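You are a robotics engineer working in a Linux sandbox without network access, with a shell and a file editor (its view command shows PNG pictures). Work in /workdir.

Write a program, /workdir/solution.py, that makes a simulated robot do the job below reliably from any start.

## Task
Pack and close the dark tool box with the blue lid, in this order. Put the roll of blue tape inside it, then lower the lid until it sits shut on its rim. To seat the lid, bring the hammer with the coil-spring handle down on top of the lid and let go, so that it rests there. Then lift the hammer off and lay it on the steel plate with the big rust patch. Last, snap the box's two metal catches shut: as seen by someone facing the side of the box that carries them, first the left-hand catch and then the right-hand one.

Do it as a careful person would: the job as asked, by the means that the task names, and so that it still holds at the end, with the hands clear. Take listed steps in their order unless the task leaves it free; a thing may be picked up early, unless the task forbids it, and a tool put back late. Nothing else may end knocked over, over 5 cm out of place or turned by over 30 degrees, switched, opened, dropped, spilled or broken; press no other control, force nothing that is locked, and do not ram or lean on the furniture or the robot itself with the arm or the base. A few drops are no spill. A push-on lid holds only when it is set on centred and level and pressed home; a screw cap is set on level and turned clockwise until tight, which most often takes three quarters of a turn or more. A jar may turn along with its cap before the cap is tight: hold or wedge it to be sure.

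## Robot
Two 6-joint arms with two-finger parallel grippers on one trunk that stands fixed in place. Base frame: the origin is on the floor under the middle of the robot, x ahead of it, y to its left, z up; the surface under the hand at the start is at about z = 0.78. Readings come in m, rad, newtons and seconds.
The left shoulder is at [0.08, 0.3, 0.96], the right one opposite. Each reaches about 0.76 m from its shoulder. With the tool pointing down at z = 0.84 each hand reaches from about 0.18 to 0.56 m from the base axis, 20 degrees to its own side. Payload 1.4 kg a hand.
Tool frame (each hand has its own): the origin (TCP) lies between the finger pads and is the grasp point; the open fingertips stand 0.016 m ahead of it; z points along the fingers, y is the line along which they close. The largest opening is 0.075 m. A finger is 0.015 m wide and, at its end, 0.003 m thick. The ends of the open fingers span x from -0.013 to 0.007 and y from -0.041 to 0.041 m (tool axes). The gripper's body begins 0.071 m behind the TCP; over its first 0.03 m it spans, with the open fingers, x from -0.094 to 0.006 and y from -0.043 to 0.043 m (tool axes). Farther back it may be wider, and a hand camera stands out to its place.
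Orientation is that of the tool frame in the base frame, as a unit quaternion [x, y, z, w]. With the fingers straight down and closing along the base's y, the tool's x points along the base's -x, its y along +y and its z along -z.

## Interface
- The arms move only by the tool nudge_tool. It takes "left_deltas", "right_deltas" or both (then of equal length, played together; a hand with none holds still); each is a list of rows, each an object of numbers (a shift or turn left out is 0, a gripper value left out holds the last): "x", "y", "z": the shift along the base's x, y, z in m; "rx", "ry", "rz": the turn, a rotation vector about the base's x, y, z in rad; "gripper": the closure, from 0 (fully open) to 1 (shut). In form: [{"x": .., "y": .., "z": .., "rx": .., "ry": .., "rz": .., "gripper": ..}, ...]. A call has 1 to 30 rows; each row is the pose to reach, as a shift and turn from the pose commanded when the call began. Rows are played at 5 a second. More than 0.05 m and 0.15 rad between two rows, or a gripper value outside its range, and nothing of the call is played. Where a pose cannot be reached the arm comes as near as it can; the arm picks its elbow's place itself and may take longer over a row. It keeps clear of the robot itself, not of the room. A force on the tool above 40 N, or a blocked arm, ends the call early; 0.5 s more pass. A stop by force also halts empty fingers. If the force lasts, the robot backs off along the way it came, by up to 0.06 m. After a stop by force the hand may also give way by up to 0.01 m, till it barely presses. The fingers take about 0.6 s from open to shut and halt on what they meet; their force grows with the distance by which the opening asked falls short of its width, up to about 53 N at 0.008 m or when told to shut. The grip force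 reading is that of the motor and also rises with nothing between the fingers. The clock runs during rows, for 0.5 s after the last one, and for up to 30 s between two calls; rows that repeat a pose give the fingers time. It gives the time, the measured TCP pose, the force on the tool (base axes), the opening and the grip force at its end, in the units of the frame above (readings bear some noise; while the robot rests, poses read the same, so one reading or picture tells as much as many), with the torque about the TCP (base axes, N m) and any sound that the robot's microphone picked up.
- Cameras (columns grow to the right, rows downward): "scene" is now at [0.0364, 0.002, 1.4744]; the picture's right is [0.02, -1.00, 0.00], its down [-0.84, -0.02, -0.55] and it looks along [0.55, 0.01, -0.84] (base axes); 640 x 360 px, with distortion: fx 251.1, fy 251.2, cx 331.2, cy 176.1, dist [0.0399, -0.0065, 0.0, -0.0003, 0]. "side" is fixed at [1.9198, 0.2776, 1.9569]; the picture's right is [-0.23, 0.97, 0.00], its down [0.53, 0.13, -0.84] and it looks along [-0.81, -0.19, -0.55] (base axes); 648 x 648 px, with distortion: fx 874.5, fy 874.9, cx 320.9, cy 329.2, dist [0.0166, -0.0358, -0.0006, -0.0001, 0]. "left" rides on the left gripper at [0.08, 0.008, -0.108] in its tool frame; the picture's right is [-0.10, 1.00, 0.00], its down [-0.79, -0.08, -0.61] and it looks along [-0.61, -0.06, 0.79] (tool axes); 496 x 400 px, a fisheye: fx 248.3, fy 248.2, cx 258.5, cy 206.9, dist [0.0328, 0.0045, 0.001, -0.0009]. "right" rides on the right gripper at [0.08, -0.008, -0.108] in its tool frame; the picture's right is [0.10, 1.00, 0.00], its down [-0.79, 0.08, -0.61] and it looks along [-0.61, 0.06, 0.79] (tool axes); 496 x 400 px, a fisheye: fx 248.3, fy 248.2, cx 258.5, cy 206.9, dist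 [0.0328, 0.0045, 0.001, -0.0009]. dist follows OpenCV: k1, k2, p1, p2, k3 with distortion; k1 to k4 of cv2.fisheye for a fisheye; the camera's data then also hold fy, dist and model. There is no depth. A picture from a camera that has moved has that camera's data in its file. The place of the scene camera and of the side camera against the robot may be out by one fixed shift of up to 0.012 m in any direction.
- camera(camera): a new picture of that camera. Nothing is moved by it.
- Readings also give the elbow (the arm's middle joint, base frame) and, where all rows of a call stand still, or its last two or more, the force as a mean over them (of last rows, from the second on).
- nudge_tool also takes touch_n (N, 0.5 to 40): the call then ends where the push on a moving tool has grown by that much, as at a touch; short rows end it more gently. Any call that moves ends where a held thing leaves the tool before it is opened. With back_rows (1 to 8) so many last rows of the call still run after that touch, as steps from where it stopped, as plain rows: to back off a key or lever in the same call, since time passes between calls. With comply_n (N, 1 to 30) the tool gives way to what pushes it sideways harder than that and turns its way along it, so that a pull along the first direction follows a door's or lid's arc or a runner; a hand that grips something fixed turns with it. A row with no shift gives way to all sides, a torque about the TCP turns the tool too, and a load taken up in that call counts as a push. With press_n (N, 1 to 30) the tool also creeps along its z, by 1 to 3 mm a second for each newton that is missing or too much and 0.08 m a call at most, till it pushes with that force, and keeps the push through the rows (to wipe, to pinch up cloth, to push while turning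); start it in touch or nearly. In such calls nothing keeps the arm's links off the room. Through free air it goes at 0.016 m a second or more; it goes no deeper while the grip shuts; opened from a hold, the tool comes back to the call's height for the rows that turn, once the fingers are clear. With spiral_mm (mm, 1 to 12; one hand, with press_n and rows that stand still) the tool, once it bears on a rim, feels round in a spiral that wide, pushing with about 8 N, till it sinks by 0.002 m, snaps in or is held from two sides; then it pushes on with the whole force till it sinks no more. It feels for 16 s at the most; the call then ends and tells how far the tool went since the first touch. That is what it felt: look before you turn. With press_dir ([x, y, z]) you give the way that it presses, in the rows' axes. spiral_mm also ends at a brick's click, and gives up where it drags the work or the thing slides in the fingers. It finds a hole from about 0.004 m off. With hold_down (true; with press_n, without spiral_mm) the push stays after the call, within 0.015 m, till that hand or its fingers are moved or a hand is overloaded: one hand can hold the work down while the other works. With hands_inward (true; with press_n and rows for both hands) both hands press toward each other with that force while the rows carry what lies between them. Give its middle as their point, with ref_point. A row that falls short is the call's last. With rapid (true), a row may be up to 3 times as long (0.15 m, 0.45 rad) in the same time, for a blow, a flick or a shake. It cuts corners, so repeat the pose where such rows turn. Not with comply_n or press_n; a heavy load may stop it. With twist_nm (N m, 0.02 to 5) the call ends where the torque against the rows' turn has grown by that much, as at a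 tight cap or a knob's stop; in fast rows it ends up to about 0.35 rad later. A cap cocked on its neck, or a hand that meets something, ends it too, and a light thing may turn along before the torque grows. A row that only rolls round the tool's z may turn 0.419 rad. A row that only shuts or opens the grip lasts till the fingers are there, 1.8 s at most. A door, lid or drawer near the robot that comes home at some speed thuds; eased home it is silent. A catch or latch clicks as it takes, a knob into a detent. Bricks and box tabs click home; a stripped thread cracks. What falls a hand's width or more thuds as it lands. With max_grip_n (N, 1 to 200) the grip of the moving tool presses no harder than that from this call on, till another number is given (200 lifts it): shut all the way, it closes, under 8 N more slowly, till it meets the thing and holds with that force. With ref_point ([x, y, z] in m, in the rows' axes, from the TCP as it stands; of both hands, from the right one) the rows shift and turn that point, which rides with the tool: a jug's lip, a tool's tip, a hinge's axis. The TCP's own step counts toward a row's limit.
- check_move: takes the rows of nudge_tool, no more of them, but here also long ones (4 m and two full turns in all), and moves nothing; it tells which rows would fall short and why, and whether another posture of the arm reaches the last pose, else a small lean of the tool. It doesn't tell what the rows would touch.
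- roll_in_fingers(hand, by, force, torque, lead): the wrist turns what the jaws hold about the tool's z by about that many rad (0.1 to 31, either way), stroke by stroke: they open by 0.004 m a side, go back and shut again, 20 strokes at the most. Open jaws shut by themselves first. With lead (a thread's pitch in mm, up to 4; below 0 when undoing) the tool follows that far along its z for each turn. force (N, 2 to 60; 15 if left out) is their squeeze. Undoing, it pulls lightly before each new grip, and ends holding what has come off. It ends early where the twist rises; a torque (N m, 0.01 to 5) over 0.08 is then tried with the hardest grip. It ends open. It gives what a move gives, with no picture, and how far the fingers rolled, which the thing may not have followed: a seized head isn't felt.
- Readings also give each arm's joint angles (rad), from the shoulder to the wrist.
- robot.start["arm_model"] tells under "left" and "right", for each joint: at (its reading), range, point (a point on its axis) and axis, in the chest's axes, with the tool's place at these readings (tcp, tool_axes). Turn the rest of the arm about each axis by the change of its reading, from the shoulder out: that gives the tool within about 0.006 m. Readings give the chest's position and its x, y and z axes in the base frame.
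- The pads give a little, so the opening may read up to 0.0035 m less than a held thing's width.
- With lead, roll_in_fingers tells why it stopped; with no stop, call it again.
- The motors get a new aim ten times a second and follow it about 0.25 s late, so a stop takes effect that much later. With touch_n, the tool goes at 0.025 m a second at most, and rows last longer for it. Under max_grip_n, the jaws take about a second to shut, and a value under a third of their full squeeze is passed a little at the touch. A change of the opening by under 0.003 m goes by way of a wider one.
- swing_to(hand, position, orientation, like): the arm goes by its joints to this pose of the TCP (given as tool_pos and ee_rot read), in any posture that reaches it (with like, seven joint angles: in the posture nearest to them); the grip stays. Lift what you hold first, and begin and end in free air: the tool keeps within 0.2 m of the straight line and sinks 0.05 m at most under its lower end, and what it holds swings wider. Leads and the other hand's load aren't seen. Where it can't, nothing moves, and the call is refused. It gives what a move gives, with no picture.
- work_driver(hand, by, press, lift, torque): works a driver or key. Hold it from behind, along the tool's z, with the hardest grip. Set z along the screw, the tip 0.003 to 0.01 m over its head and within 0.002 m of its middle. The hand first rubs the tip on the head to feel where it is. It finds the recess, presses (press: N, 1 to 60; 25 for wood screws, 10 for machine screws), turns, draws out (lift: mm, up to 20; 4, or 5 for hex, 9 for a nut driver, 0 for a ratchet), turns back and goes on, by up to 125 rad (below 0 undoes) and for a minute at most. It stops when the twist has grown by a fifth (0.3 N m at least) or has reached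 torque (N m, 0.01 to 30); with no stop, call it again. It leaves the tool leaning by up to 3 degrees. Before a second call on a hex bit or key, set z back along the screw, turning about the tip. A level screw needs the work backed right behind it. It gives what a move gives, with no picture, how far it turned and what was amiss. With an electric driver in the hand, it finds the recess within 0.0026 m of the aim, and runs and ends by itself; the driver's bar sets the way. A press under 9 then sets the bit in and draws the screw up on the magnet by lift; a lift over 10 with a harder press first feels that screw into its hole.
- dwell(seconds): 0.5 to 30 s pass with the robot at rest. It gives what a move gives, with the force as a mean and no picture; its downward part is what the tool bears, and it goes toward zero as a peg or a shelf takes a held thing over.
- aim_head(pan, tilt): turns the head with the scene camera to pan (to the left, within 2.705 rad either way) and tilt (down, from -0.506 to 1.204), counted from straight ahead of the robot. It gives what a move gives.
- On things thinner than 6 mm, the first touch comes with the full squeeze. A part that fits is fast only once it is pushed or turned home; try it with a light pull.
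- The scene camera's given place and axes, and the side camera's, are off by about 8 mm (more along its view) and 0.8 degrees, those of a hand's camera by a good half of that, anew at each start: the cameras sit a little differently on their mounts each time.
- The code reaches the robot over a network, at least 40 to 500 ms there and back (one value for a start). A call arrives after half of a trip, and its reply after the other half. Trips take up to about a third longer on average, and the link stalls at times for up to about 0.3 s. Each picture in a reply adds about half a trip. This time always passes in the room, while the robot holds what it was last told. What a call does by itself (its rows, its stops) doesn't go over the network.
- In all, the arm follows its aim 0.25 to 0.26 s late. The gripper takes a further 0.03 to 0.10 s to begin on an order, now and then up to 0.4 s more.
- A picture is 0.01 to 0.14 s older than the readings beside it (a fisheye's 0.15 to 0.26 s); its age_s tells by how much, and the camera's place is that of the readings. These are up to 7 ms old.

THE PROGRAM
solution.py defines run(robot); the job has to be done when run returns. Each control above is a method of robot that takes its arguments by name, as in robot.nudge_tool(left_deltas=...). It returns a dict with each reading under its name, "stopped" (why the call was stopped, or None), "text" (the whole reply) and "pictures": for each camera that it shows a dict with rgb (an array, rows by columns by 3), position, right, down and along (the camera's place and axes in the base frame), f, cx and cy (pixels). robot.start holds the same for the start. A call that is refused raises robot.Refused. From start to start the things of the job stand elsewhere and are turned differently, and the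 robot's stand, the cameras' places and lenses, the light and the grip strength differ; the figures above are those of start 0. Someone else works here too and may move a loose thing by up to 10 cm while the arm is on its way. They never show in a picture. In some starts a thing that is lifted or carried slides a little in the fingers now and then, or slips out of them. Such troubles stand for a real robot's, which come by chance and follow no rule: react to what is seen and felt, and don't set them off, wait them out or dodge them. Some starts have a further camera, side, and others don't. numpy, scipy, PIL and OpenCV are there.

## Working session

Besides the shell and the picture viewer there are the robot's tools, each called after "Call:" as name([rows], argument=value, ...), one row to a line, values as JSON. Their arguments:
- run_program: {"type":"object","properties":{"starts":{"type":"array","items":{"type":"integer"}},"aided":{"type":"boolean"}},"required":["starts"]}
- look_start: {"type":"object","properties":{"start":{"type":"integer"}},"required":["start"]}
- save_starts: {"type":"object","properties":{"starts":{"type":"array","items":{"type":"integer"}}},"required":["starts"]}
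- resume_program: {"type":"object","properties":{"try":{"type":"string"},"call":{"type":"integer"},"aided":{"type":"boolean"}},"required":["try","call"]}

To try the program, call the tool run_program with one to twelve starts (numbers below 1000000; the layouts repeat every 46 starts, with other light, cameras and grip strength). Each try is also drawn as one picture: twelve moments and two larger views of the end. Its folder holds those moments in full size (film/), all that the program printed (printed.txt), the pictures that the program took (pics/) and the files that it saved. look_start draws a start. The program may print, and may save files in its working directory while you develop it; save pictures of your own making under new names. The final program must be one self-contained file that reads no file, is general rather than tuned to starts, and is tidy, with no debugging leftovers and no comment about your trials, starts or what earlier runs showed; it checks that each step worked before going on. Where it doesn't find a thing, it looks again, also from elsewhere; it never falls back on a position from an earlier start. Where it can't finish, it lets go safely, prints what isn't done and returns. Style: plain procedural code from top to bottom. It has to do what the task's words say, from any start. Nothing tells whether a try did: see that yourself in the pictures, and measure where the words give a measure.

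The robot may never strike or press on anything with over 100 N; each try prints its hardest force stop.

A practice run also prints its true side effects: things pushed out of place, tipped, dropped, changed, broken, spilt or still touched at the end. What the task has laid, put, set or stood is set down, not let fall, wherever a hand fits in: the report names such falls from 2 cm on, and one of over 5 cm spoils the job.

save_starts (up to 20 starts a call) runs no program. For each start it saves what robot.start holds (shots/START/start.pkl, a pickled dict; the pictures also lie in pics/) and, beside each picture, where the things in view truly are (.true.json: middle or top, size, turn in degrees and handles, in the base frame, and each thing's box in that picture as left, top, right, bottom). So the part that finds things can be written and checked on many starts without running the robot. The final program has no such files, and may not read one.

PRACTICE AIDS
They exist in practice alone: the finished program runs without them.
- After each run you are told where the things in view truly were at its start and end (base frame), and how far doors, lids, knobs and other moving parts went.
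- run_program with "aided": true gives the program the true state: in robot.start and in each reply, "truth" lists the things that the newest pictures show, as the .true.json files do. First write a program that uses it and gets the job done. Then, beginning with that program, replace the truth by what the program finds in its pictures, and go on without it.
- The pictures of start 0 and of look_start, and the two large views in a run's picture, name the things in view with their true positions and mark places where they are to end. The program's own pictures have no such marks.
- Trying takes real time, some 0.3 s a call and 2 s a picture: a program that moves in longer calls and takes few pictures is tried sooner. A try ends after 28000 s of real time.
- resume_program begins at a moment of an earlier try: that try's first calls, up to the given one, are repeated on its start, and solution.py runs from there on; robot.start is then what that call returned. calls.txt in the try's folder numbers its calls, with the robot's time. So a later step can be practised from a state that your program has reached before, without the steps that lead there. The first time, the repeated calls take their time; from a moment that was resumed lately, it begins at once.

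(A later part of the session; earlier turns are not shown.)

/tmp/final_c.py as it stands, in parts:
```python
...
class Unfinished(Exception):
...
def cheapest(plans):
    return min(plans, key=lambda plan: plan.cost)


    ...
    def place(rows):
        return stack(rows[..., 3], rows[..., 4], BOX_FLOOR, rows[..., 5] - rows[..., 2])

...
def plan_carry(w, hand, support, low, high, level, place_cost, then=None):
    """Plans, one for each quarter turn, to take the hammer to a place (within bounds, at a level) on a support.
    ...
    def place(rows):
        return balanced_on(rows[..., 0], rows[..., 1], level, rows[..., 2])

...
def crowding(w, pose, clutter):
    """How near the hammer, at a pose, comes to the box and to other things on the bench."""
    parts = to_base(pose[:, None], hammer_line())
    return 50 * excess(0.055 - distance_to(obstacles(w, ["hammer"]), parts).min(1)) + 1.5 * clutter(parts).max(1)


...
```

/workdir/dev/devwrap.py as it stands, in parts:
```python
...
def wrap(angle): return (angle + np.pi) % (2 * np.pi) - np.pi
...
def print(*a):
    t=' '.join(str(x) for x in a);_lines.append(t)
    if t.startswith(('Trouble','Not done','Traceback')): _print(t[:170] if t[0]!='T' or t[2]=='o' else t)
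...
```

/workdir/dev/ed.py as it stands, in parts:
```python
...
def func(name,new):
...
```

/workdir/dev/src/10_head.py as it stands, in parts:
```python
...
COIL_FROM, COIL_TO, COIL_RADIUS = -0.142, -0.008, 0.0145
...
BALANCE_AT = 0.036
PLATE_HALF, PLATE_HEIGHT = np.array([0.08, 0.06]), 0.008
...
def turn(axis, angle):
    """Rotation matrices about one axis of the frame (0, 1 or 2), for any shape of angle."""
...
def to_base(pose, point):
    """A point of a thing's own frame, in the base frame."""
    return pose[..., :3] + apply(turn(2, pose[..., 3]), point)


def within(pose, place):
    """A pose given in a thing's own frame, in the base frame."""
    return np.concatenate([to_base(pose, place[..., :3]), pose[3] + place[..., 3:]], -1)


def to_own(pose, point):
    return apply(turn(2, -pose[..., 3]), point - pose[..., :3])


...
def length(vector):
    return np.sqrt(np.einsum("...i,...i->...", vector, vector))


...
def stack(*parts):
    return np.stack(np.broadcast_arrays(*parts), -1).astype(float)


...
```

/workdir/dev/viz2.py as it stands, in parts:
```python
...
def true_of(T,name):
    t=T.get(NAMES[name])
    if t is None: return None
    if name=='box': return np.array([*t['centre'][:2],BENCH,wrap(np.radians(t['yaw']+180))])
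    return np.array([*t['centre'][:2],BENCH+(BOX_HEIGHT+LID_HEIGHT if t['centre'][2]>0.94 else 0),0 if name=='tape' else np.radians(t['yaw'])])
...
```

```bash
cd /workdir; cat dev/src/30_pictures.py dev/src/50_motion.py
```

```text
# ---------------------------------------------------------------- pictures

def project(pic, points):
    """Pixels of points in the base frame; what lies too far off the axis is put outside the picture."""
    local = (points - pic["position"]) @ pic["axes"]
    x, y, z = local[..., 0], local[..., 1], local[..., 2]
    k, off = pic["dist"], np.hypot(x, y) + 1e-9
    if pic["model"] == "fisheye":
        angle = np.minimum(np.arctan2(off, z), 1.7)
        sq = angle * angle
        radius = angle * (1 + sq * (k[0] + sq * (k[1] + sq * (k[2] + sq * k[3]))))
    else:
        slope = np.minimum(off / np.maximum(z, 1e-6), 2.6)
        sq = slope * slope
        radius = slope * (1 + sq * (k[0] + sq * (k[1] + sq * k[4])))
    return np.stack([pic["cx"] + pic["f"] * radius * x / off, pic["cy"] + pic["fy"] * radius * y / off], -1)


def sample(image, pixels):
    """Values of an image at pixels of any shape; 0 outside."""
    grid = pixels.reshape(-1, pixels.shape[-2], 2).astype(np.float32)
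    return cv2.remap(image, grid, None, cv2.INTER_LINEAR).reshape(pixels.shape[:-1] + image.shape[2:])


def cover(pic, mask, centres, radii):
    """Blank the hull of some balls out of a mask."""
    ray = unit(centres - pic["position"])
    across = unit(np.cross(ray, pic["axes"][:, 1] + 0.01))
    angle = np.linspace(0, 2 * np.pi, 10, endpoint=False)[:, None, None]
    rim = centres + radii[:, None] * (np.cos(angle) * across + np.sin(angle) * np.cross(ray, across))
    ahead = ray @ pic["axes"][:, 2] > 0.1
    if ahead.any():
        cv2.fillConvexPoly(mask, cv2.convexHull(project(pic, rim[:, ahead]).reshape(-1, 2).astype(np.int32)), 0)


def prepare(w, name, pic):
    """Add to a picture its cues (brightness, blueness, redness, roughness) and a mask of what the robot leaves free."""
    pic = dict(pic, name=name, axes=np.stack([pic["right"], pic["down"], pic["along"]], -1))
    if name in HANDS:
        pic["pivot"], rot = tool_pose(w, name)
        pic["position"] = pic["position"] + rot @ w["camera shift"][name]
    else:
        pic["pivot"] = pic["position"] = pic["position"] + w["head shift"]
        pic["axes"] = pic["axes"] @ Rotation.from_rotvec(w["head turn"]).as_matrix()
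    rgb = pic["rgb"].astype(np.float32)
    free = np.full(rgb.shape[:2], 1, np.uint8)
    if pic["model"] == "fisheye":
        rows, cols = np.indices(free.shape)
        free[np.hypot(cols - pic["cx"], rows - pic["cy"]) > 1.06 * pic["f"]] = 0
    for hand in HANDS:
        centres, radii = arm_balls(hand, joints_now(w, hand), tool_balls(opening_now(w, hand)))
        tcp, rot = tool_pose(w, hand)
        for balls in load_balls(w, hand):
            cover(pic, free, tcp + balls[:, :3] @ rot.T, balls[:, 3])
        if hand == name:
            half = opening_now(w, hand) / 2
            finger = np.array([[x, half + y, z] for x, y, z in FINGER_CORNERS])
            body = np.array([[x, y, z] for x in (0.006, -0.09) for y in (-0.046, 0.046) for z in (-0.064, -0.16)])
            for part in (finger, finger * [1, -1, 1], body):
                cover(pic, free, tcp + part @ rot.T, np.full(len(part), 0.0045))
        else:
            for group in (range(25), range(25, 28), [23, 28, 29, 30], [30, 31, 32, 33], [31, 37, 38, 39]):
                cover(pic, free, centres[group], radii[group] + 0.008)
    if name == "scene":
        cover(pic, free, STAND + STAND_HALF * np.array(list(itertools.product((-1, 1), repeat=3))), np.full(8, 0.015))
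    red, green, blue = np.log(cv2.GaussianBlur(rgb, (0, 0), 0.8) + 6).transpose(2, 0, 1)
    bright = np.log(rgb.mean(2) + 6)
    smooth = cv2.GaussianBlur(bright, (0, 0), 3) if name in HANDS else cv2.medianBlur(bright, 5)
    rough = cv2.GaussianBlur(np.abs(bright - smooth), (0, 0), 2 if name in HANDS else 1.2)
    pic["cues"] = np.dstack([bright, blue - red, red - green, rough])
    pic["free"] = free.astype(np.float32)
    return pic


def look(w, name):
    return prepare(w, name, w["robot"].camera(camera=name)["pictures"][name])


def slab(half, rings, corner):
    """Vertices of a rounded rectangular solid; rings lists (height, inset)."""
    angles = np.radians(np.arange(0, 360, 90)[:, None] + [0, 45, 90])
    signs = np.array([[1, 1], [-1, 1], [-1, -1], [1, -1]])[:, None]
    return np.vstack([np.c_[(signs * (half - inset - corner) + corner * stack(np.cos(angles), np.sin(angles)))
                            .reshape(-1, 2), np.full(12, height)] for height, inset in rings])


def hidden(eye, points, vertices):
    """Which points lie behind a convex solid, seen from the eye."""
    planes = ConvexHull(vertices).equations
    start = planes[:, :3] @ eye + planes[:, 3] + 0.001
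    rate = (points - eye) @ planes[:, :3].T
    cross = -start / np.where(np.abs(rate) < 1e-9, 1e-9, rate)
    enter = np.where(rate < 0, cross, 0).max(-1)
    leave = np.where(rate >= 0, cross, 1).min(-1)
    return enter < np.minimum(leave, 0.99)


def contrast(bright=0.0, blue=0.0, red=0.0, rough=0.0, reverse=-1.0):
    """How the cues should rise across an edge, going outward, and how much a fall counts as an edge too."""
    return np.array([bright, blue, red, rough, reverse])


def strew(eye, starts, ends, middle, expected, step):
    """Points along lines, a set angle apart from the eye. Rows: point, outward direction, expected contrast."""
    rows = [np.zeros((0, 11))]
    for a, b in zip(starts, ends):
        outward = unit(np.cross(a - eye, b - eye))
        outward = outward * np.sign(outward @ (a - middle))
        count = round(length(unit(a - eye) - unit(b - eye)) / step)
        points = a + (np.arange(count)[:, None] + 0.5) / max(count, 1) * (b - a)
        rows.append(np.c_[points, np.tile(np.r_[outward, expected], (count, 1))])
    return np.vstack(rows)


def outline(eye, vertices, expected, step):
    """Edge rows round a convex solid as the eye sees it."""
    hull = ConvexHull(vertices)
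    facing = hull.equations[:, :3] @ eye + hull.equations[:, 3] > 0
    face, corner = np.nonzero(facing[:, None] & ~facing[hull.neighbors])
    starts, ends = (vertices[hull.simplices[face, (corner + k) % 3]] for k in (1, 2))
    return strew(eye, starts, ends, vertices.mean(0), expected, step)


def visible(eye, edges, solids):
    for vertices in solids:
        edges = edges[~hidden(eye, edges[:, :3], vertices)]
    return edges


def place_in_view(pic, pose, points, change):
    """Pixels of a thing's points when its pose (along its own axes) and the camera's turn are changed."""
    rot, seen = Rotation.from_rotvec(-change[:, 4:]).as_matrix(), within(pose, change[:, :4])
    own = points @ np.swapaxes(rot @ turn(2, seen[:, 3]), -1, -2)
    return project(pic, own + (apply(rot, seen[:, :3] - pic["pivot"]) + pic["pivot"])[:, None])


def fit_edges(pic, pose, edges_of, doubt):
    """Fit a thing's edges to a picture, letting the camera be somewhat off too.

    doubt tells how well each part of the pose is known. Gives the pose, the share of edges met, and the change.
    From a hand's camera the pose is the one that the hand must aim for, so its height takes up the hand's own error.
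    """
    doubt = np.r_[doubt, np.full(3, 0.045 if pic["name"] in HANDS else 0.01)]
    change, reach, score = np.zeros(7), 2.5 * doubt, 0.0
    for blur in (7, 3.5, 1.4) if pic["name"] in HANDS else (4, 2, 1.1):
        seen = within(pose, change[:4])
        eye = pic["pivot"] + Rotation.from_rotvec(change[4:]).apply(pic["position"] - pic["pivot"])
        edges = edges_of(to_own(seen, eye), 5 / pic["f"])
        if len(edges) < 25:
            return pose, 0.0, change
        here = place_in_view(pic, pose, edges[:, :3], change[None])[0]
        normal = unit(place_in_view(pic, pose, edges[:, :3] + 0.001 * edges[:, 3:6], change[None])[0] - here)
        keep = sample(pic["free"], here) > 0.9
        if keep.sum() < 25:
            return pose, 0.0, change
        edges, normal = edges[keep], normal[keep]
        weight = cv2.GaussianBlur(pic["free"], (0, 0), blur)[..., None] + 1e-3
        smooth = cv2.GaussianBlur(pic["cues"] * pic["free"][..., None], (0, 0), blur) / weight
        slopes = np.dstack([np.gradient(smooth, axis=1), np.gradient(smooth, axis=0)])
        slopes = (slopes * 2.5 * blur * pic["free"][..., None]).astype(np.float32)
        mix = np.c_[normal[:, :1] * edges[:, 6:10], normal[:, 1:] * edges[:, 6:10]]

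        def support(changes):
            step = np.einsum("nki,ki->nk", sample(slopes, place_in_view(pic, pose, edges[:, :3], changes)), mix)
            step = np.maximum(step, -edges[:, 10] * step)
            return step / np.sqrt(step * step + 0.3 ** 2)

        def cost(changes):
            return -support(changes).sum(-1) * 150 / max(len(edges), 100) + 0.5 * np.sum((changes / doubt) ** 2, -1)

        change = minimise(cost, change - reach, change + reach, 50, 40, guess=change)[0]
        reach = np.minimum(reach, [0.015, 0.015, 0.008, 0.06, 0.04, 0.04, 0.04])
        score = float(np.mean(support(change[None]) > 0.35))
    return within(pose, change[:4] * [1, 1, pic["name"] in HANDS, 1]), score, change



# ---------------------------------------------------------------- keeping clear

def block(pose, middle, half, rot=np.eye(3)):
    """An obstacle given in a thing's own frame, as (centre, axes, half size) in the base frame."""
    return to_base(pose, np.asarray(middle, float)), turn(2, pose[3]) @ rot, np.asarray(half, float)


def box_blocks(w, lid, without=()):
    """The box with its lid at an angle, hollow while it is open, and its open catches."""
    pose, (long, wide), high = w["box"], BOX_HALF + 0.002, BOX_HEIGHT / 2
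    if lid > 1.0:
        blocks = [block(pose, [side * (long - 0.002), 0, high], [0.002, wide, high]) for side in (-1, 1)]
        blocks += [block(pose, [0, side * (wide - 0.002), high], [long, 0.002, high]) for side in (-1, 1)]
    else:
        blocks = [block(pose, [0, 0, high], [long, wide, high])]
    blocks.append(block(pose, on_lid(lid, [0, 0.106, LID_HEIGHT / 2]), [long, wide, LID_HEIGHT / 2], turn(0, lid)))
    blocks.append(block(pose, on_lid(lid, BAR - [0, 0, 0.005]), [0.082, 0.01, 0.011], turn(0, lid)))
    blocks.append(block(pose, on_lid(lid, LIP), LIP_HALF, turn(0, lid)))
    return blocks + [block(pose, CATCH_PIVOTS[side] + OPEN_CATCH, OPEN_CATCH_HALF)
                     for side in w["open catches"] if side not in without]


def hammer_blocks(pose):
    return [block(pose, [0, 0, COIL_RADIUS], [0.142, COIL_RADIUS, COIL_RADIUS]),
            block(pose, [HEAD_AT, 0, HEAD_RADIUS], [HEAD_RADIUS, HEAD_HALF, HEAD_RADIUS])]


def obstacles(w, without=()):
    """All that the arms must keep clear of, but for the bench top."""
    blocks = [block(np.zeros(4), STAND, STAND_HALF), block(np.zeros(4), [-0.04, 0, 1.2], [0.03, 0.03, 0.35])]
    if w["box"] is None:
        blocks.append(block(np.zeros(4), [0.7, 0, BENCH], [0.4, 0.4, 0.33]))
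    elif "box" not in without:
        blocks += box_blocks(w, w["lid"], without)
    if w["tape"] is not None and "tape" not in without:
        blocks.append(block(w["tape"], [0, 0, TAPE_HEIGHT / 2], [0.05, 0.05, TAPE_HEIGHT / 2]))
    if w["hammer"] is not None and "hammer" not in without:
        blocks += hammer_blocks(w["hammer"])
    return blocks


def distance_to(blocks, points):
    """Signed distance from points to the nearest block."""
    flat = np.ascontiguousarray(points.reshape(-1, 3).T, np.float32)
    nearest = np.full(flat.shape[1], 9, np.float32)
    for centre, axes, half in blocks:
        out = np.abs(axes.T.astype(np.float32) @ flat - (centre @ axes).astype(np.float32)[:, None])
        out -= half.astype(np.float32)[:, None]
        beyond = excess(out)
        nearest = np.minimum(nearest, np.sqrt((beyond * beyond).sum(0)) + np.minimum(out.max(0), 0))
    return nearest.reshape(points.shape[:-1])


def room(w, hand, q):
    """The free distance round each ball of an arm and its load. The box, which is easily pushed, gets a wider berth."""
    centres, radii = arm_balls(hand, q, np.vstack([tool_balls(opening_now(w, hand)), *load_balls(w, hand)]))
    free = np.minimum(distance_to(obstacles(w, [w["held"] and w["held"][1]]), centres), centres[..., 2] - CLUTTER_TOP)
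    if w["box"] is not None:
        free = np.minimum(free, distance_to(box_blocks(w, w["lid"]), centres) - 0.025)
    return free - radii


def joint_strain(q, slack=0.06):
    return np.sum(excess(JOINT_LOW + slack - q) + excess(q - JOINT_HIGH + slack), -1)


def awkwardness(hand, tcp, rot, balls, blocks, doubt=0.0):
    """About 0 where the arm takes a pose with reach and room to spare, and over 1 where that is in doubt.

    The nearer a part is to the fingertips, the better its place is known and the less room it needs. Height above the
    bench is welcome too, for what else may lie there.
    """
    q, spare = joint_angles(hand, tcp, rot)
    centres, radii = arm_balls(hand, q, balls)
    height = centres[..., 2] - BENCH - radii
    free = np.minimum(distance_to(blocks, centres) - radii - doubt, height)
    back = np.r_[length(balls[:, :3]), np.full(12, 0.17)]
    lacking = np.max(np.clip(0.2 * back - 0.012, -0.01, 0.022) * np.where(back < 0.16, 0.8, 1) - free, -1)
    body = back > 0.06
    margins = stack(free[..., body].min(-1) / 0.02, height[..., body].min(-1) / 0.03, spare / 0.02)
    return (100 * excess(lacking) + 12 * joint_strain(q) + 100 * excess(0.012 - spare)
            + 0.3 * np.exp(-excess(margins)).sum(-1))


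def plan_path(w, hand, start, goal):
    """A smooth way in joint angles that stays clear of the obstacles and above the clutter on the bench."""
    t = (1 - np.cos(np.linspace(0, np.pi, 28)))[:, None] / 2
    ends = room(w, hand, np.array([start, goal]))

    def curve(bends, t):
        first, second = bends[:, None, :6], bends[:, None, 6:]
        return start + t * (goal - start) + 6.75 * t * (1 - t) * ((1 - t) * first + t * second)

    def lack(q):
        tcp = arm_frames(hand, q)["tcp"]
        wanted = np.minimum(ends[0] - 0.003 + 0.25 * length(tcp - tcp[:, :1])[..., None],
                            ends[1] - 0.003 + 0.25 * length(tcp - tcp[:, -1:])[..., None])
        short = np.minimum(wanted, 0.03) - room(w, hand, q)
        allowed = np.maximum(joint_strain(start, 0.03), joint_strain(goal, 0.03))
        straight = excess(min(start[2], goal[2], 0.5) - q[..., 2])
        return excess(short.max(-1)) + 0.1 * (excess(joint_strain(q, 0.03) - allowed) + straight)

    def cost(bends):
        q = curve(bends, t)
        short = lack(q)
        return length(np.diff(q, axis=1) * [2, 2, 1.5, 1, 1, 0.7]).sum(-1) + 200 * short.max(-1) + 15 * short.sum(-1)

    bends = np.zeros(12)
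    for width in (0.45, 1.0):
        if lack(curve(bends[None], t)).max() > (0.002 if width < 1 else 0.008):
            bends = minimise(cost, np.full(12, -width), np.full(12, width), 50, 50, 300, guess=bends)[0]
    if lack(curve(bends[None], t)).max() > 0.03:
        raise Unfinished("no clear way for the %s hand" % hand)
    return curve(bends[None], np.linspace(0, 1, 120)[:, None])[0]


# ---------------------------------------------------------------- moving

def nudge(w, hand, rows, **options):
    w["reading"] = w["robot"].nudge_tool(**{hand + "_deltas": rows}, **options)
    w["heard"] += w["reading"].get("heard") or ""
    if w["reading"]["stopped"]:
        raise Unfinished("the %s hand was stopped: %s" % (hand, w["reading"]["stopped"]))


def follow(w, hand, tcps, rots, speed):
    """Play a path of tool poses that begins where the hand is, easing in and out."""
    turns = Rotation.from_matrix(rots[1:] @ np.swapaxes(rots[:-1], 1, 2))
    pace = np.maximum(length(np.diff(tcps, axis=0)) / (speed / 5), turns.magnitude() / min(speed * 0.6 + 0.02, 0.125))
    ticks = np.r_[0, np.cumsum(pace + 1e-9)]
    steps = np.ones(int(ticks[-1]) + 3)
    steps[[0, -1]] = 0.4
    where = np.interp(np.cumsum(steps) / steps.sum() * ticks[-1], ticks, np.arange(len(ticks)))
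    index = np.minimum(where.astype(int), len(tcps) - 2)
    part = (where - index)[:, None]
    points = tcps[index] + part * (tcps[index + 1] - tcps[index])
    poses = Rotation.from_rotvec(part * turns[index].as_rotvec()) * Rotation.from_matrix(rots[index])
    origin, facing = tcps[0], Rotation.from_matrix(rots[0])
    for chunk in np.array_split(np.arange(len(points)), (len(points) + 29) // 30):
        deltas = np.c_[points[chunk] - origin, (poses[chunk] * facing.inv()).as_rotvec()]
        nudge(w, hand, [dict(zip(("x", "y", "z", "rx", "ry", "rz"), row)) for row in deltas.tolist()])
        origin, facing = points[chunk[-1]], poses[chunk[-1]]


def slide(w, hand, tcp, rot, speed=0.1, tolerance=1.0):
    """Move the tool in a straight line. Its soft joints fall short, so it is sent on till it is within a tolerance."""
    for _ in range(3):
        here, facing = tool_pose(w, hand)
        follow(w, hand, np.array([here, tcp]), np.array([facing, rot]), speed)
        if length(tool_pose(w, hand)[0] - tcp) < tolerance:
            break


def press(w, hand, force, seconds):
    """Creep down for a time, with no more than a force. Gives the tool's height then."""
    nudge(w, hand, [{}] * round(5 * seconds), press_n=force, press_dir=[0, 0, -1])
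    return tool_pose(w, hand)[0][2]


def touch_down(w, hand, force, expected):
    """Sink until the tool bears on something. Tells whether that is about at the expected height."""
    height = press(w, hand, force, 1.6)
    while height > expected - 0.03:
        before, height = height, press(w, hand, force, 1.0)
        if before - height < 0.002:
            break
    return abs(height - expected) < 0.027


def grip(w, hand, opening, force=200):
    """Move the fingers to an opening and give the one that they reach."""
    nudge(w, hand, [{"gripper": float(np.clip(1 - opening / FULL_OPENING, 0, 1))}], max_grip_n=force)
    return opening_now(w, hand)


def travel(w, hand, goal):
    """Take an arm, and what it holds, to joint angles by a clear way."""
    path = plan_path(w, hand, joints_now(w, hand), np.clip(goal, JOINT_LOW + 0.02, JOINT_HIGH - 0.02))
    frames = arm_frames(hand, path)
    follow(w, hand, frames["tcp"], frames["rot"], 0.22)


def parked(w, hand):
    return np.abs(joints_now(w, hand) - PARKED[hand]).max() < 0.25


def park(w, *hands):
    """Draw arms back to their own sides, high above the bench and out of the head camera's way."""
    for hand in hands:
        if not parked(w, hand):
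            travel(w, hand, PARKED[hand])


def go(w, hand, tcp, rot):
    """Take one hand to a pose, with the other out of its way."""
    park(w, *(other for other in HANDS if other != hand))
    travel(w, hand, joint_angles(hand, tcp, rot)[0])
```

```bash
cd /workdir; cat dev/devwrap.py dev/t_end.py dev/build.sh dev/ed.py; ls runs | tail -30; ls runs/028* | head -30
```

```text
# ---------------------------------------------------------------- DEV
import pickle as _pk, time as _tm, traceback as _tb, copy as _cp
_CHEAT=False
def wrap(angle): return (angle + np.pi) % (2 * np.pi) - np.pi
_print=print;_lines=[]
def print(*a):
    t=' '.join(str(x) for x in a);_lines.append(t)
    if t.startswith(('Trouble','Not done','Traceback')): _print(t[:170] if t[0]!='T' or t[2]=='o' else t)
class _Rec:
    def __init__(s,robot): s.r=robot;s.start=robot.start;s.Refused=robot.Refused;s.log=[];s.notes=[];s.T={};s.add('start',{},robot.start);s.t=0
    def add(s,n,k,r):
        for t in r.get('truth',[]): s.T[t['name']]=t
        r=dict(r);s.t=r.get('time',getattr(s,'t',0))
        if r.get('pictures'):
            r['pictures']={c:dict(p,rgb=None,png=cv2.imencode('.png',p['rgb'])[1]) for c,p in r['pictures'].items()}
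        r.pop('arm_model',None)
        s.log.append((n,k,r))
    def __getattr__(s,n):
        def f(**k):
            r=getattr(s.r,n)(**k);s.add(n,k,r)
            extra={x:r[x] for x in r if x not in s.start and x not in ('taken','truth') and 'joints allow' not in x and 'mean force' not in x and 'the hardest at' not in str(r[x])}
            if r.get('stopped') or extra: print('   #%d'%(len(s.log)-1),(r.get('stopped') or '')[:90],*[str(v)[:110] for v in extra.values()])
            return r
        return f
    def save(s): open('dev.txt','w').write('\n'.join(_lines)+'\n');_pk.dump(s.log,open('log.pkl','wb'));_pk.dump(s.notes,open('notes.pkl','wb'))
_NAMES={'tape':'masking tape','hammer':'chipping hammer','plate':'rusty base plate','box':'tool box'}
def _true(w,name):
    T=w['robot'].T;t=T.get(_NAMES[name])
    if t is None: return None
    if name=='box': return np.array([*t['centre'][:2],BENCH,wrap(np.radians(t['yaw']+180))])
    return np.array([*t['centre'][:2],BENCH+(BOX_HEIGHT+LID_HEIGHT if t['centre'][2]>0.94 else 0),0 if name=='tape' else np.radians(t['yaw'])])
def _err(w,name,pose):
    t=_true(w,name)
    if t is None or pose is None: return None
    e=pose-t;per=np.pi if name=='plate' else 2*np.pi;e[3]=0 if name=='tape' else (e[3]+per/2)%per-per/2
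    return np.round(e*[1000,1000,1000,57.3]).astype(int)
def _at(w): return '#%d t%.0f'%(len(w['robot'].log)-1,w['robot'].t)
_scores=[]
def _spy(name):
    f=globals()[name]
    def g(*a,**k):
        r=f(*a,**k);_scores.append(round(float(r[1]),2));return r
    globals()[name]=g
for _n in ('fit_edges','spot_tape','spot_hammer','spot_plate'): _spy(_n)
def _state(w): return _cp.deepcopy({k:v for k,v in w.items() if k not in('robot','reading')})
_look=look
def look(w,name):
    p=_look(w,name);w['robot'].notes.append((len(w['robot'].log)-1,_doing[0],_state(w)));return p
_doing=['']
def _seeing(fn,name_of):
    f=globals()[fn]
    def g(w,*a,**k):
        name=name_of(a);_scores.clear();bad=None;r=None;_doing[0]=(fn,name,*a[:1])
        try: r=f(w,*a,**k)
        except Unfinished as e: bad=e
        pose=r if fn=='sight' else w[name];e=None if bad else _err(w,name,pose);_doing[0]=''
        print('  ',_at(w),fn,*a,_scores,'FAILED' if bad else ('err %s'%e if e is not None else 'at %s'%pose),'lid %.2f'%w['lid'] if name=='box' else '')
        if _CHEAT and (bad or (e is not None and np.abs(e[:2]).max()>(35 if fn=="sight" else 45))) and _true(w,name) is not None:
            print('     (truth used)');w[name]=_true(w,name);return w[name] if fn=='sight' else look(w,'scene')
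        if bad: raise bad
        return r
    globals()[fn]=g
_seeing('sight',lambda a:a[1]);_seeing('find',lambda a:a[0]);_seeing('find_box',lambda a:'box')
def _plan(fn):
    f=globals()[fn]
    def g(w,*a):
        t=_tm.process_time();r=f(w,*a)
        print('  ',fn,'%.0fs'%(_tm.process_time()-t),*(['%.2f'%r[0],r[1],'hold',r[2][0],r[2][1][:,2],'place',r[3]] if len(r)>2 else ['%.2f'%r[1],r[0]]));return r
    globals()[fn]=g
for _n in ('plan_relay','plan_tape','plan_seating','plan_laying','plan_lid','plan_push'): _plan(_n)
_press=press
_td=touch_down
def touch_down(w,hand,force,expected):
    a=tool_pose(w,hand)[0];n=len(w['robot'].log);r=_td(w,hand,force,expected);b=tool_pose(w,hand)[0]
    print('  ',_at(w),'touch',force,'calls',len(w['robot'].log)-n,'moved',np.round((b-a)*1000),'z %.4f'%b[2],'above %.0f'%((b[2]-expected)*1000));return r
_grip=grip
def grip(w,hand,opening,*a):
    r=_grip(w,hand,opening,*a)
    if opening==0: print('  ',_at(w),'shut',hand,r)
    return r
_push=push
def push(w,hand,stroke,choice):
    n=len(w['robot'].log)
    r=None
    try: r=_push(w,hand,stroke,choice);return r
    finally: print('  ',_at(w),'push calls',len(w['robot'].log)-n,'heard',w['heard'],'end',r,'stroke y %.3f'%stroke[0][1])
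_pp=plan_path
def plan_path(w,hand,start,goal):
    t=_tm.process_time();r=_pp(w,hand,start,goal);t=_tm.process_time()-t
    if t>2.5: print('  ',_at(w),'path %.1fs'%t)
    return r
_att=attempt
def attempt(w,aim,step):
    def s(w):
        try: step(w)
        except Exception as e:
            if not isinstance(e,(Unfinished,w['robot'].Refused)): print(_tb.format_exc())
            raise
    return _att(w,aim,s)
_run=run
def run(robot):
    np.set_printoptions(precision=3,suppress=True,linewidth=160)
    rec=_Rec(robot)
    try: _run(rec)
    except Exception: print(_tb.format_exc())
    finally: rec.save()
_gc=gauge_camera
def gauge_camera(w,hand):
    _scores.clear();_gc(w,hand);print('  ',_at(w),'camera',hand,_scores,np.round(w['camera shift'][hand]*1000))
"t_end.py rundirs: true displacement of the box, place of hammer on plate, tape in box, at the end"
import sys; sys.path.insert(0,'/workdir/dev')
from viz2 import *
for path in sys.argv[1:]:
    log=pickle.load(open(path+'/log.pkl','rb'));T={};b0=None;last=None;ev=[]
    for i,(n,k,r) in enumerate(log):
        for t in r.get('truth',[]): T[t['name']]=t
        b=true_of(T,'box')
        if b0 is None: b0=last=b
        if length(b[:2]-last[:2])>0.003: ev.append('#%d:%.0f'%(i,1000*length(b[:2]-b0[:2])));last=b
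    h=true_of(T,'hammer');p=true_of(T,'plate')
    print(path.split('start')[1],'box %.0f mm %.0f deg'%(1000*length(b[:2]-b0[:2]),np.degrees(b[3]-b0[3])),'balance on plate',np.round(1000*to_own(p,to_base(h,BALANCE_AT*X))[:2]),'lid',T['tool box lid']['now'],*ev[:12])
#!/bin/bash
# build.sh [extra files...]
cd /workdir; cat dev/src/*.py "$@" > solution.py; python3 -m py_compile solution.py
H='/workdir/dev/src/10_head.py';A='/workdir/dev/src/20_arm.py';P='/workdir/dev/src/30_pictures.py';T='/workdir/dev/src/35_things.py';M='/workdir/dev/src/50_motion.py';L='/workdir/dev/src/60_plans.py';F='/workdir/dev/src/70_finding.py';S='/workdir/dev/src/80_steps.py'
ALL=[H,A,P,T,M,L,F,S]
def sub(a,b,n=1):
    hits=[p for p in ALL if a in open(p).read()]
    if not hits or (n==1 and (len(hits)>1 or open(hits[0]).read().count(a)>1)): print('!! NOT APPLIED (%d files):'%len(hits),a[:90]);return
    for p in hits:
        s=open(p).read();open(p,'w').write(s.replace(a,b))
def between(a,b,new):
    "replace from the start of a up to the start of b (None: end of file)"
    hits=[p for p in ALL if a in open(p).read()]
    if len(hits)!=1: print('!! NOT APPLIED',a);return
    s=open(hits[0]).read();i=s.index(a);j=len(s) if b is None else s.index(b,i+1);open(hits[0],'w').write(s[:i]+new+s[j:])
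def func(name,new):
    "replace a whole top-level function"
    import re
    hits=[p for p in ALL if '\ndef %s('%name in open(p).read()]
    if len(hits)!=1: print('!! NOT APPLIED',name);return
    s=open(hits[0]).read();i=s.index('\ndef %s('%name)+1;m=re.search(r'\n\n\n(?=[^\s])',s[i:]);j=len(s) if m is None else i+m.start()
    if new.strip(): s=s[:i]+new.strip('\n')+(s[j:] if m else '\n')
    else: s=s[:i]+s[j+3:] if m else s[:i].rstrip('\n')+'\n'
    open(hits[0],'w').write(s)
025_start489
025_start803193
026_start181
026_start273
026_start89
026_start95
027_start180572
027_start278892
027_start322025
027_start431209
027_start552309
027_start617070
027_start617919
027_start619705
027_start625597
027_start738863
027_start786284
027_start794338
028_start171373
028_start172077
028_start232190
028_start236958
028_start366189
028_start42518
028_start57673
028_start59819
028_start682966
028_start795526
028_start878026
028_start934844
runs/028_start171373:
calls.txt
film
film.png
pics
printed.txt
solution.py

runs/028_start172077:
calls.txt
film
film.png
pics
printed.txt
solution.py

runs/028_start232190:
calls.txt
film
film.png
pics
printed.txt
solution.py

runs/028_start236958:
calls.txt
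film
film.png
pics
printed.txt
```

```bash
cd /workdir; cat dev/viz2.py | head -40; ls runs | cut -d_ -f1 | uniq -c; grep -l "plan_laying" runs/*/dev.txt | wc -l
```

```text
import sys; sys.path.insert(0,'/workdir/dev')
from lib import *
loadsrc(globals());exec(open('/workdir/dev/viz.py').read())
np.set_printoptions(precision=2,suppress=True,linewidth=250)
NAMES={'tape':'masking tape','hammer':'chipping hammer','plate':'rusty base plate','box':'tool box'}
def looks(path):
    "yield (index, doing, w, raw picture, truth) for each look of a logged run"
    log=pickle.load(open(path+'/log.pkl','rb'));notes={i:(d,s) for i,d,s in pickle.load(open(path+'/notes.pkl','rb'))};T={};reading=None
    for i,(n,k,r) in enumerate(log):
        if 'left_tool_pos' in r: reading=r
        for t in r.get('truth',[]): T[t['name']]=t
        if i in notes:
            d,s=notes[i];w={'camera shift':{h:np.zeros(3) for h in HANDS},'head shift':s.get('drift'),'head turn':np.zeros(3),'mishaps':0,**s,'reading':reading};p=dict(r['pictures'][k['camera']]);p['rgb']=cv2.imdecode(p['png'],1);p['name']=k['camera']
            yield i,d,w,p,dict(T)
def true_of(T,name):
    t=T.get(NAMES[name])
    if t is None: return None
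    if name=='box': return np.array([*t['centre'][:2],BENCH,wrap(np.radians(t['yaw']+180))])
    return np.array([*t['centre'][:2],BENCH+(BOX_HEIGHT+LID_HEIGHT if t['centre'][2]>0.94 else 0),0 if name=='tape' else np.radians(t['yaw'])])
def err_of(T,name,pose):
    t=true_of(T,name)
    if t is None: return np.zeros(4,int)
    e=pose-t;per=np.pi if name=='plate' else 2*np.pi;e[3]=0 if name=='tape' else (e[3]+per/2)%per-per/2
    return np.round(e*[1000,1000,1000,57.3]).astype(int)
_fe=fit_edges;last={}
def fit_edges(pic,pose,edges_of,*a,**k):
    r=_fe(pic,pose,edges_of,*a,**k);last.update(pic=pic,pose=pose,edges_of=edges_of,r=r);return r
def replay(w,p,name,*a):
    global look
    look=lambda w,n:prepare(w,n,p)
    try: return sight(dict(w),p["name"],name,*a)
    except Unfinished: return None
if __name__=='__main__':
    ims=[];want=sys.argv[1].split(',')
    for path in sys.argv[2:]:
        for i,d,w,p,T in looks(path):
            if d and d[0]=='sight' and (d[1] in want or str(i) in want):
                replay(w,p,d[1]);r=last['r']
                ims.append(label(draw_fit(last['pic'],last['pose'],r[2],last['edges_of'],1.0),'%s #%d %.2f %s'%(path.split('/')[-1],i,r[1],err_of(T,d[1],r[0]))))
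    cv2.imwrite('/workdir/dev/m0.png',tile(ims,4))
      1 004
      1 005
      1 006
      1 007
      1 008
      1 009
      2 010
      8 011
      8 012
     12 013
     12 014
     10 015
     10 016
      3 017
      6 018
      6 019
      1 020
      4 021
      5 022
     10 023
      2 024
      6 025
      4 026
     12 027
     12 028
89
```

View /workdir/start0/pics/000_scene.png

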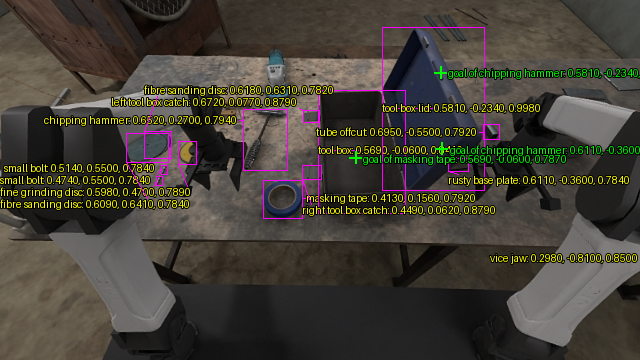

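```bash
cd /workdir; cat > dev/t_lay.py <<'EOF'
"t_lay.py rundirs: planned against true place of the hammer on the plate"
import sys,re,os; sys.path.insert(0,'/workdir/dev')
from viz2 import *
for path in sys.argv[1:]:
    if not os.path.exists(path+'/dev.txt') or not os.path.exists(path+'/log.pkl'): continue
    txt=open(path+'/dev.txt').read()
    m=re.findall(r'plan_laying \S+ (\S+) .*place \[(.*)\]',txt)
    if not m or 'Done: lay the hammer' not in txt: continue
    plan=np.array(m[-1][1].split(),float)
    log=pickle.load(open(path+'/log.pkl','rb'));T={}
    for n,k,r in log:
        for t in r.get('truth',[]): T[t['name']]=t
    h=true_of(T,'hammer');p=true_of(T,'plate')
    if h is None or p is None: continue
    notes=pickle.load(open(path+'/notes.pkl','rb'));st=notes[-1][2]
    # the plate's yaw as the program took it (it is known modulo a half turn)
    if np.cos(p[3]-st['plate'][3])<0: p[3]+=np.pi
    own=to_own(p,h[:3]);yaw=wrap(h[3]-p[3])
    if np.cos(yaw-plan[3])<0: own=-own;yaw=wrap(yaw+np.pi)
    u=np.array([np.cos(yaw),np.sin(yaw)]);v=np.array([-u[1],u[0]])
    bel=to_own(st['plate'],st['hammer'][:3]);bu=turn(2,st['hammer'][3]-st['plate'][3])[:2,0]
    seen=[l for l in txt.split('\n') if 'sight right plate' in l]
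    coil=to_own(p,to_base(h,np.array([-0.02,0,0])))[:2]
    print('%-18s cost %s rel yaw %4.0f (plan %4.0f) along: plan %4.0f true %4.0f believed %4.0f | across plan %4.0f true %4.0f | coil margin %4.0f z %.3f'%(path.split('/')[-1],m[-1][0],np.degrees(yaw),np.degrees(wrap(plan[3])),1000*plan[:2]@u,1000*own[:2]@u,1000*bel[:2]@bu,1000*plan[:2]@v,1000*own[:2]@v,1000*(PLATE_HALF-np.abs(coil)).min(),T['chipping hammer']['centre'][2]), 'FAILED' if seen and 'FAILED' in seen[-1] else (seen[-1].split('[')[1][:22]+seen[-1].split('err')[-1] if seen else 'none'))
EOF
python3 dev/t_lay.py runs/01[3-9]_* runs/02[0-6]_*
```

```text
013_start1         cost 0.21 rel yaw   -2 (plan   -0) along: plan  -25 true  -25 believed  -38 | across plan   -1 true   -1 | coil margin   35 z 0.801 1.0] err  [-3 -2  2 -2] 
013_start10        cost 0.13 rel yaw   -5 (plan   -4) along: plan  -25 true  -29 believed  -49 | across plan   -0 true    1 | coil margin   31 z 0.800 0.94] err  [ -2 -11  14  -1] 
013_start135       cost 0.27 rel yaw   17 (plan   17) along: plan  -25 true  -18 believed  -40 | across plan    0 true   -7 | coil margin   42 z 0.800 0.94] err  [-10  -7   8   1] 
013_start18        cost 0.22 rel yaw -137 (plan -136) along: plan  -25 true  -31 believed  -31 | across plan   -0 true   10 | coil margin   33 z 0.800 0.96] err  [-7  4 12  3] 
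013_start26        cost 0.23 rel yaw  159 (plan  160) along: plan  -26 true  -25 believed  -23 | across plan   -0 true  -10 | coil margin   34 z 0.801 0.99] err  [ 1 -1 -2  2] 
013_start4         cost 0.11 rel yaw  166 (plan  166) along: plan  -25 true  -12 believed  -70 | across plan    0 true    5 | coil margin   48 z 0.800 0.9] err  [-7 -3 12 -3] 
013_start5         cost 0.13 rel yaw  176 (plan  177) along: plan  -25 true  -31 believed  -46 | across plan   -1 true    6 | coil margin   29 z 0.801 0.97] err  [ 6  5 -1  3] 
013_start7         cost 0.08 rel yaw    8 (plan    8) along: plan  -25 true  -14 believed  -25 | across plan    1 true    4 | coil margin   46 z 0.800 0.89] err  [2 7 2 0] 
013_start9         cost 0.26 rel yaw  174 (plan  175) along: plan  -25 true  -38 believed  -30 | across plan   -1 true   21 | coil margin   25 z 0.801 0.95] err  [14  4  1  0] 
013_start94        cost 0.33 rel yaw  175 (plan  172) along: plan  -25 true  -32 believed  -23 | across plan    2 true   22 | coil margin   30 z 0.800 0.99] err  [ 8  7 -5 -1] 
013_start95        cost 0.49 rel yaw   52 (plan   51) along: plan  -25 true  -24 believed  -34 | across plan    1 true   -7 | coil margin   21 z 0.800 0.96] err  [ 4  4  2 -1] 
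014_start11        cost 0.18 rel yaw    9 (plan    9) along: plan  -25 true  -28 believed  -17 | across plan   -0 true   -1 | coil margin   33 z 0.801 0.97] err  [ 1  0  6 -1] 
014_start12        cost 0.23 rel yaw -176 (plan -176) along: plan  -25 true  -14 believed  -12 | across plan   -0 true    0 | coil margin   46 z 0.800 FAILED
014_start121       cost 0.61 rel yaw   -1 (plan    2) along: plan  -25 true  -32 believed  -31 | across plan   -1 true    4 | coil margin   28 z 0.801 0.95] err  [-4  5 11  2] 
014_start13        cost 0.35 rel yaw  -16 (plan  -20) along: plan  -26 true   -0 believed   12 | across plan    2 true    4 | coil margin   50 z 0.800 FAILED
014_start14        cost 0.33 rel yaw   55 (plan   55) along: plan  -25 true  -12 believed   -5 | across plan   -1 true    0 | coil margin   34 z 0.800 0.97] err  [-9  5  3  1] 
014_start15        cost 0.37 rel yaw   -7 (plan   -3) along: plan  -25 true  -11 believed   -7 | across plan   -1 true    7 | coil margin   49 z 0.800 FAILED
014_start17        cost 0.14 rel yaw    7 (plan    8) along: plan  -25 true  -28 believed  -35 | across plan   -1 true    8 | coil margin   32 z 0.800 1.0] err  [-4  1 -3  1] 
014_start18        cost 0.16 rel yaw -150 (plan -150) along: plan  -26 true  -25 believed  -37 | across plan   -0 true    3 | coil margin   39 z 0.801 0.96, 0.94] err  [-8 -3 13  4] 
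014_start21        cost 0.31 rel yaw   64 (plan   61) along: plan  -25 true  -25 believed    0 | across plan    1 true   10 | coil margin   24 z 0.800 0.99] err  [ -3 -10   9   2] 
014_start22        cost 0.13 rel yaw    2 (plan    4) along: plan  -25 true  -32 believed  -30 | across plan   -1 true    6 | coil margin   28 z 0.801 0.93] err  [ 6 -2  0 -3] 
014_start23        cost 0.17 rel yaw  166 (plan  167) along: plan  -26 true  -27 believed  -23 | across plan   -0 true    3 | coil margin   35 z 0.801 1.0] err  [-4  2  3 -1] 
014_start24        cost 0.11 rel yaw  164 (plan  165) along: plan  -25 true  -21 believed  -24 | across plan   -1 true    5 | coil margin   43 z 0.800 0.98] err  [-4 -1  4 -3] 
015_start140       cost 0.30 rel yaw  176 (plan  172) along: plan  -25 true  -37 believed  -30 | across plan    1 true    6 | coil margin   24 z 0.801 FAILED
015_start167       cost 0.80 rel yaw  154 (plan  163) along: plan  -25 true  -16 believed  -17 | across plan   -4 true   18 | coil margin   28 z 0.800 FAILED
015_start181       cost 0.22 rel yaw   12 (plan   12) along: plan  -25 true  -22 believed  -23 | across plan    0 true   10 | coil margin   37 z 0.800 FAILED
015_start213       cost 0.57 rel yaw    3 (plan    6) along: plan  -25 true  -28 believed  -37 | across plan   -2 true    8 | coil margin   32 z 0.801 0.94] err  [-7  6 12  2] 
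015_start25        cost 0.21 rel yaw  174 (plan  174) along: plan  -25 true   -6 believed  -10 | across plan   -1 true   -5 | coil margin   54 z 0.800 FAILED
015_start27        cost 0.12 rel yaw    6 (plan    8) along: plan  -25 true  -31 believed  -31 | across plan   -1 true   10 | coil margin   28 z 0.801 0.96] err  [-3 -7  4  4] 
015_start28        cost 0.18 rel yaw  171 (plan  170) along: plan  -25 true  -27 believed  -28 | across plan    1 true   11 | coil margin   35 z 0.801 FAILED
015_start30        cost 0.20 rel yaw   -3 (plan   -6) along: plan  -25 true  -12 believed   -6 | across plan    2 true    4 | coil margin   49 z 0.800 FAILED
016_start181       cost 0.23 rel yaw   12 (plan   12) along: plan  -25 true  -26 believed  -26 | across plan    0 true    8 | coil margin   34 z 0.800 FAILED
016_start31        cost 0.23 rel yaw    0 (plan   -2) along: plan  -25 true  -39 believed  -29 | across plan    1 true   10 | coil margin   21 z 0.800 FAILED
016_start32        cost 0.43 rel yaw   69 (plan   70) along: plan  -26 true  -26 believed  -17 | across plan   -0 true    6 | coil margin   19 z 0.800 0.98] err  [10 -2  6 -4] 
016_start33        cost 0.22 rel yaw  175 (plan  177) along: plan  -25 true  -22 believed  -22 | across plan   -1 true    0 | coil margin   39 z 0.800 FAILED
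016_start34        cost 0.47 rel yaw  111 (plan  107) along: plan  -25 true  -30 believed  -24 | across plan    1 true   19 | coil margin    7 z 0.800 1.0, 1.0] err  [ 10 -14   9   3] 
016_start35        cost 0.09 rel yaw  172 (plan  172) along: plan  -25 true  -37 believed  -29 | across plan   -1 true    7 | coil margin   25 z 0.801 0.98, 0.96] err  [-1  1 -5  0] 
016_start37        cost 0.28 rel yaw   49 (plan   51) along: plan  -25 true  -23 believed  -10 | across plan   -0 true   10 | coil margin   34 z 0.800 0.91] err  [-4 -4  1 -2] 
016_start38        cost 0.47 rel yaw    7 (plan   11) along: plan  -25 true  -36 believed  -41 | across plan   -2 true    1 | coil margin   24 z 0.801 FAILED
016_start39        cost 0.52 rel yaw  159 (plan  158) along: plan  -25 true  -34 believed  -32 | across plan    1 true   15 | coil margin   27 z 0.800 0.75] err  [ 3 16  3 -1] 
016_start41        cost 0.25 rel yaw   38 (plan   42) along: plan  -25 true  -24 believed  -17 | across plan   -2 true  -20 | coil margin   18 z 0.801 FAILED
018_start186       cost 0.33 rel yaw  175 (plan  172) along: plan  -25 true  -38 believed  -30 | across plan    1 true   -0 | coil margin   22 z 0.801 FAILED
018_start259       cost 0.74 rel yaw  158 (plan  167) along: plan  -25 true  -17 believed  -15 | across plan   -4 true    4 | coil margin   43 z 0.801 FAILED
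018_start42        cost 0.15 rel yaw    6 (plan    6) along: plan  -25 true  -32 believed  -29 | across plan   -0 true    2 | coil margin   28 z 0.800 0.76] err  [ 8 -7  6 -1] 
018_start44        cost 0.17 rel yaw  168 (plan  169) along: plan  -25 true  -32 believed  -25 | across plan   -0 true    3 | coil margin   30 z 0.801 1.0] err  [4 7 6 0] 
018_start45        cost 0.36 rel yaw   -1 (plan   -3) along: plan  -25 true  -16 believed  -10 | across plan    1 true    4 | coil margin   44 z 0.800 FAILED
018_start90        cost 0.19 rel yaw  166 (plan  168) along: plan  -25 true  -34 believed  -26 | across plan   -1 true   -2 | coil margin   28 z 0.800 0.92] err  [-2 10  5  0] 
019_start136       cost 0.18 rel yaw  167 (plan  170) along: plan  -25 true  -22 believed  -20 | across plan   -2 true   11 | coil margin   39 z 0.800 0.95] err  [ 6 -3  1 -1] 
019_start227       cost 0.24 rel yaw   11 (plan   12) along: plan  -25 true  -14 believed  -12 | across plan   -0 true    6 | coil margin   45 z 0.800 FAILED
019_start232       cost 0.33 rel yaw -180 (plan  177) along: plan  -25 true  -23 believed  -19 | across plan    1 true   23 | coil margin   37 z 0.800 FAILED
019_start305       cost 0.71 rel yaw  158 (plan  166) along: plan  -25 true  -21 believed  -21 | across plan   -3 true   -5 | coil margin   40 z 0.801 FAILED
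019_start351       cost 0.70 rel yaw  158 (plan  166) along: plan  -25 true  -25 believed  -19 | across plan   -3 true   -2 | coil margin   37 z 0.800 FAILED
019_start57        cost 0.13 rel yaw   10 (plan   13) along: plan  -26 true  -13 believed   -9 | across plan   -2 true   -1 | coil margin   47 z 0.800 1.0] err  [-3  6  8 -3] 
021_start100       cost 0.10 rel yaw    6 (plan    7) along: plan  -25 true  -28 believed  -26 | across plan   -0 true    8 | coil margin   31 z 0.800 0.97] err  [ 1 -5  8  1] 
021_start182       cost 0.16 rel yaw  153 (plan  155) along: plan  -25 true  -24 believed  -18 | across plan   -1 true   -0 | coil margin   40 z 0.800 1.0] err  [-9  3  9  0] 
021_start278       cost 0.11 rel yaw -171 (plan -172) along: plan  -25 true  -28 believed  -31 | across plan    1 true    7 | coil margin   31 z 0.801 0.95] err  [ 0  0 -5 -1] 
021_start397       cost 0.09 rel yaw    6 (plan    7) along: plan  -25 true  -24 believed  -20 | across plan   -0 true    6 | coil margin   36 z 0.800 1.0] err  [-5 -2  7  4] 
022_start273       cost 0.24 rel yaw  169 (plan  170) along: plan  -25 true  -17 believed  -16 | across plan    0 true   13 | coil margin   40 z 0.800 0.97, 0.97] err  [  2 -13  13   0] 
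022_start324       cost 0.29 rel yaw  176 (plan  173) along: plan  -25 true  -36 believed  -40 | across plan    1 true    6 | coil margin   25 z 0.801 FAILED
022_start370       cost 0.30 rel yaw  179 (plan  175) along: plan  -25 true  -23 believed  -15 | across plan    2 true    4 | coil margin   37 z 0.800 FAILED
022_start443       cost 0.94 rel yaw  175 (plan  179) along: plan  -25 true  -14 believed  -12 | across plan   -2 true   12 | coil margin   45 z 0.800 FAILED
022_start489       cost 0.86 rel yaw -172 (plan -172) along: plan  -25 true  -20 believed  -26 | across plan    1 true   16 | coil margin   39 z 0.801 0.93] err  [-1  0  1  2] 
024_start21203     cost 0.32 rel yaw   12 (plan   13) along: plan  -26 true  -27 believed  -29 | across plan   -1 true    4 | coil margin   33 z 0.800 FAILED
024_start803193    cost 0.17 rel yaw  175 (plan  175) along: plan  -25 true  -23 believed  -23 | across plan   -0 true   -1 | coil margin   37 z 0.800 0.89] err  [-6  3  1  0] 
025_start18        cost 0.10 rel yaw   11 (plan   12) along: plan  -25 true  -24 believed  -12 | across plan   -0 true    6 | coil margin   36 z 0.800 0.98] err  [-3 -6  8  2] 
025_start21203     cost 0.28 rel yaw   11 (plan   11) along: plan  -25 true  -27 believed  -30 | across plan   -0 true    9 | coil margin   32 z 0.801 FAILED
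025_start44        cost 0.20 rel yaw  168 (plan  170) along: plan  -25 true  -26 believed  -25 | across plan   -1 true    9 | coil margin   37 z 0.800 0.96] err  [-3  0  4 -1] 
025_start489       cost 0.70 rel yaw  159 (plan  167) along: plan  -25 true  -16 believed  -16 | across plan   -3 true    2 | coil margin   45 z 0.801 FAILED
025_start803193    cost 0.19 rel yaw -180 (plan  178) along: plan  -25 true  -25 believed  -25 | across plan    1 true   13 | coil margin   35 z 0.800 0.97, 1.0] err  [ 1 -4  3  1] 
026_start181       cost 0.23 rel yaw   11 (plan   12) along: plan  -25 true  -20 believed  -21 | across plan   -0 true    7 | coil margin   40 z 0.800 FAILED
026_start273       cost 0.27 rel yaw   11 (plan   11) along: plan  -25 true  -21 believed  -15 | across plan   -0 true   13 | coil margin   37 z 0.801 FAILED
026_start89        cost 0.24 rel yaw   12 (plan   12) along: plan  -25 true  -22 believed  -17 | across plan    0 true    3 | coil margin   38 z 0.800 FAILED
026_start95        cost 0.35 rel yaw   51 (plan   50) along: plan  -25 true  -22 believed  -11 | across plan    0 true   -5 | coil margin   24 z 0.800 FAILED
```

```bash
cd /workdir; cp -r dev/src /tmp/src_c11; python3 - <<'EOF'
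exec(open('/workdir/dev/ed.py').read())
func('plan_laying','''
def plan_laying(w, clutter):
    """The hammer's way onto the plate, by choice lengthwise. Its middle and its point of balance flank the centre."""
    def place_cost(place):
        off = length(to_base(place, BALANCE_AT / 2 * X)[:, :2])
        return crowding(w, within(w["plate"], place), clutter) + 0.4 * np.sin(place[:, 3]) ** 4 + 30 * off

    return cheapest(plan_carry(w, "right", w["plate"], [-0.02, -0.02], [0.02, 0.02], PLATE_HEIGHT, place_cost))
''')
func('lies_on_plate','''
def lies_on_plate(w):
    """Whether the hammer's point of balance is well within the plate, and the first turns of its coil are on it too."""
    own = to_own(w["plate"], to_base(w["hammer"], stack([BALANCE_AT, COIL_TO - 0.015], 0, 0)))
    return np.all(np.abs(own[:, :2]) < PLATE_HALF - np.array([[0.02], [0.0]]) + 0.002 * w["mishaps"])
''')
EOF
dev/build.sh dev/devwrap.py; awk 'length>120' dev/src/*.py
```

```text
(no output)
```

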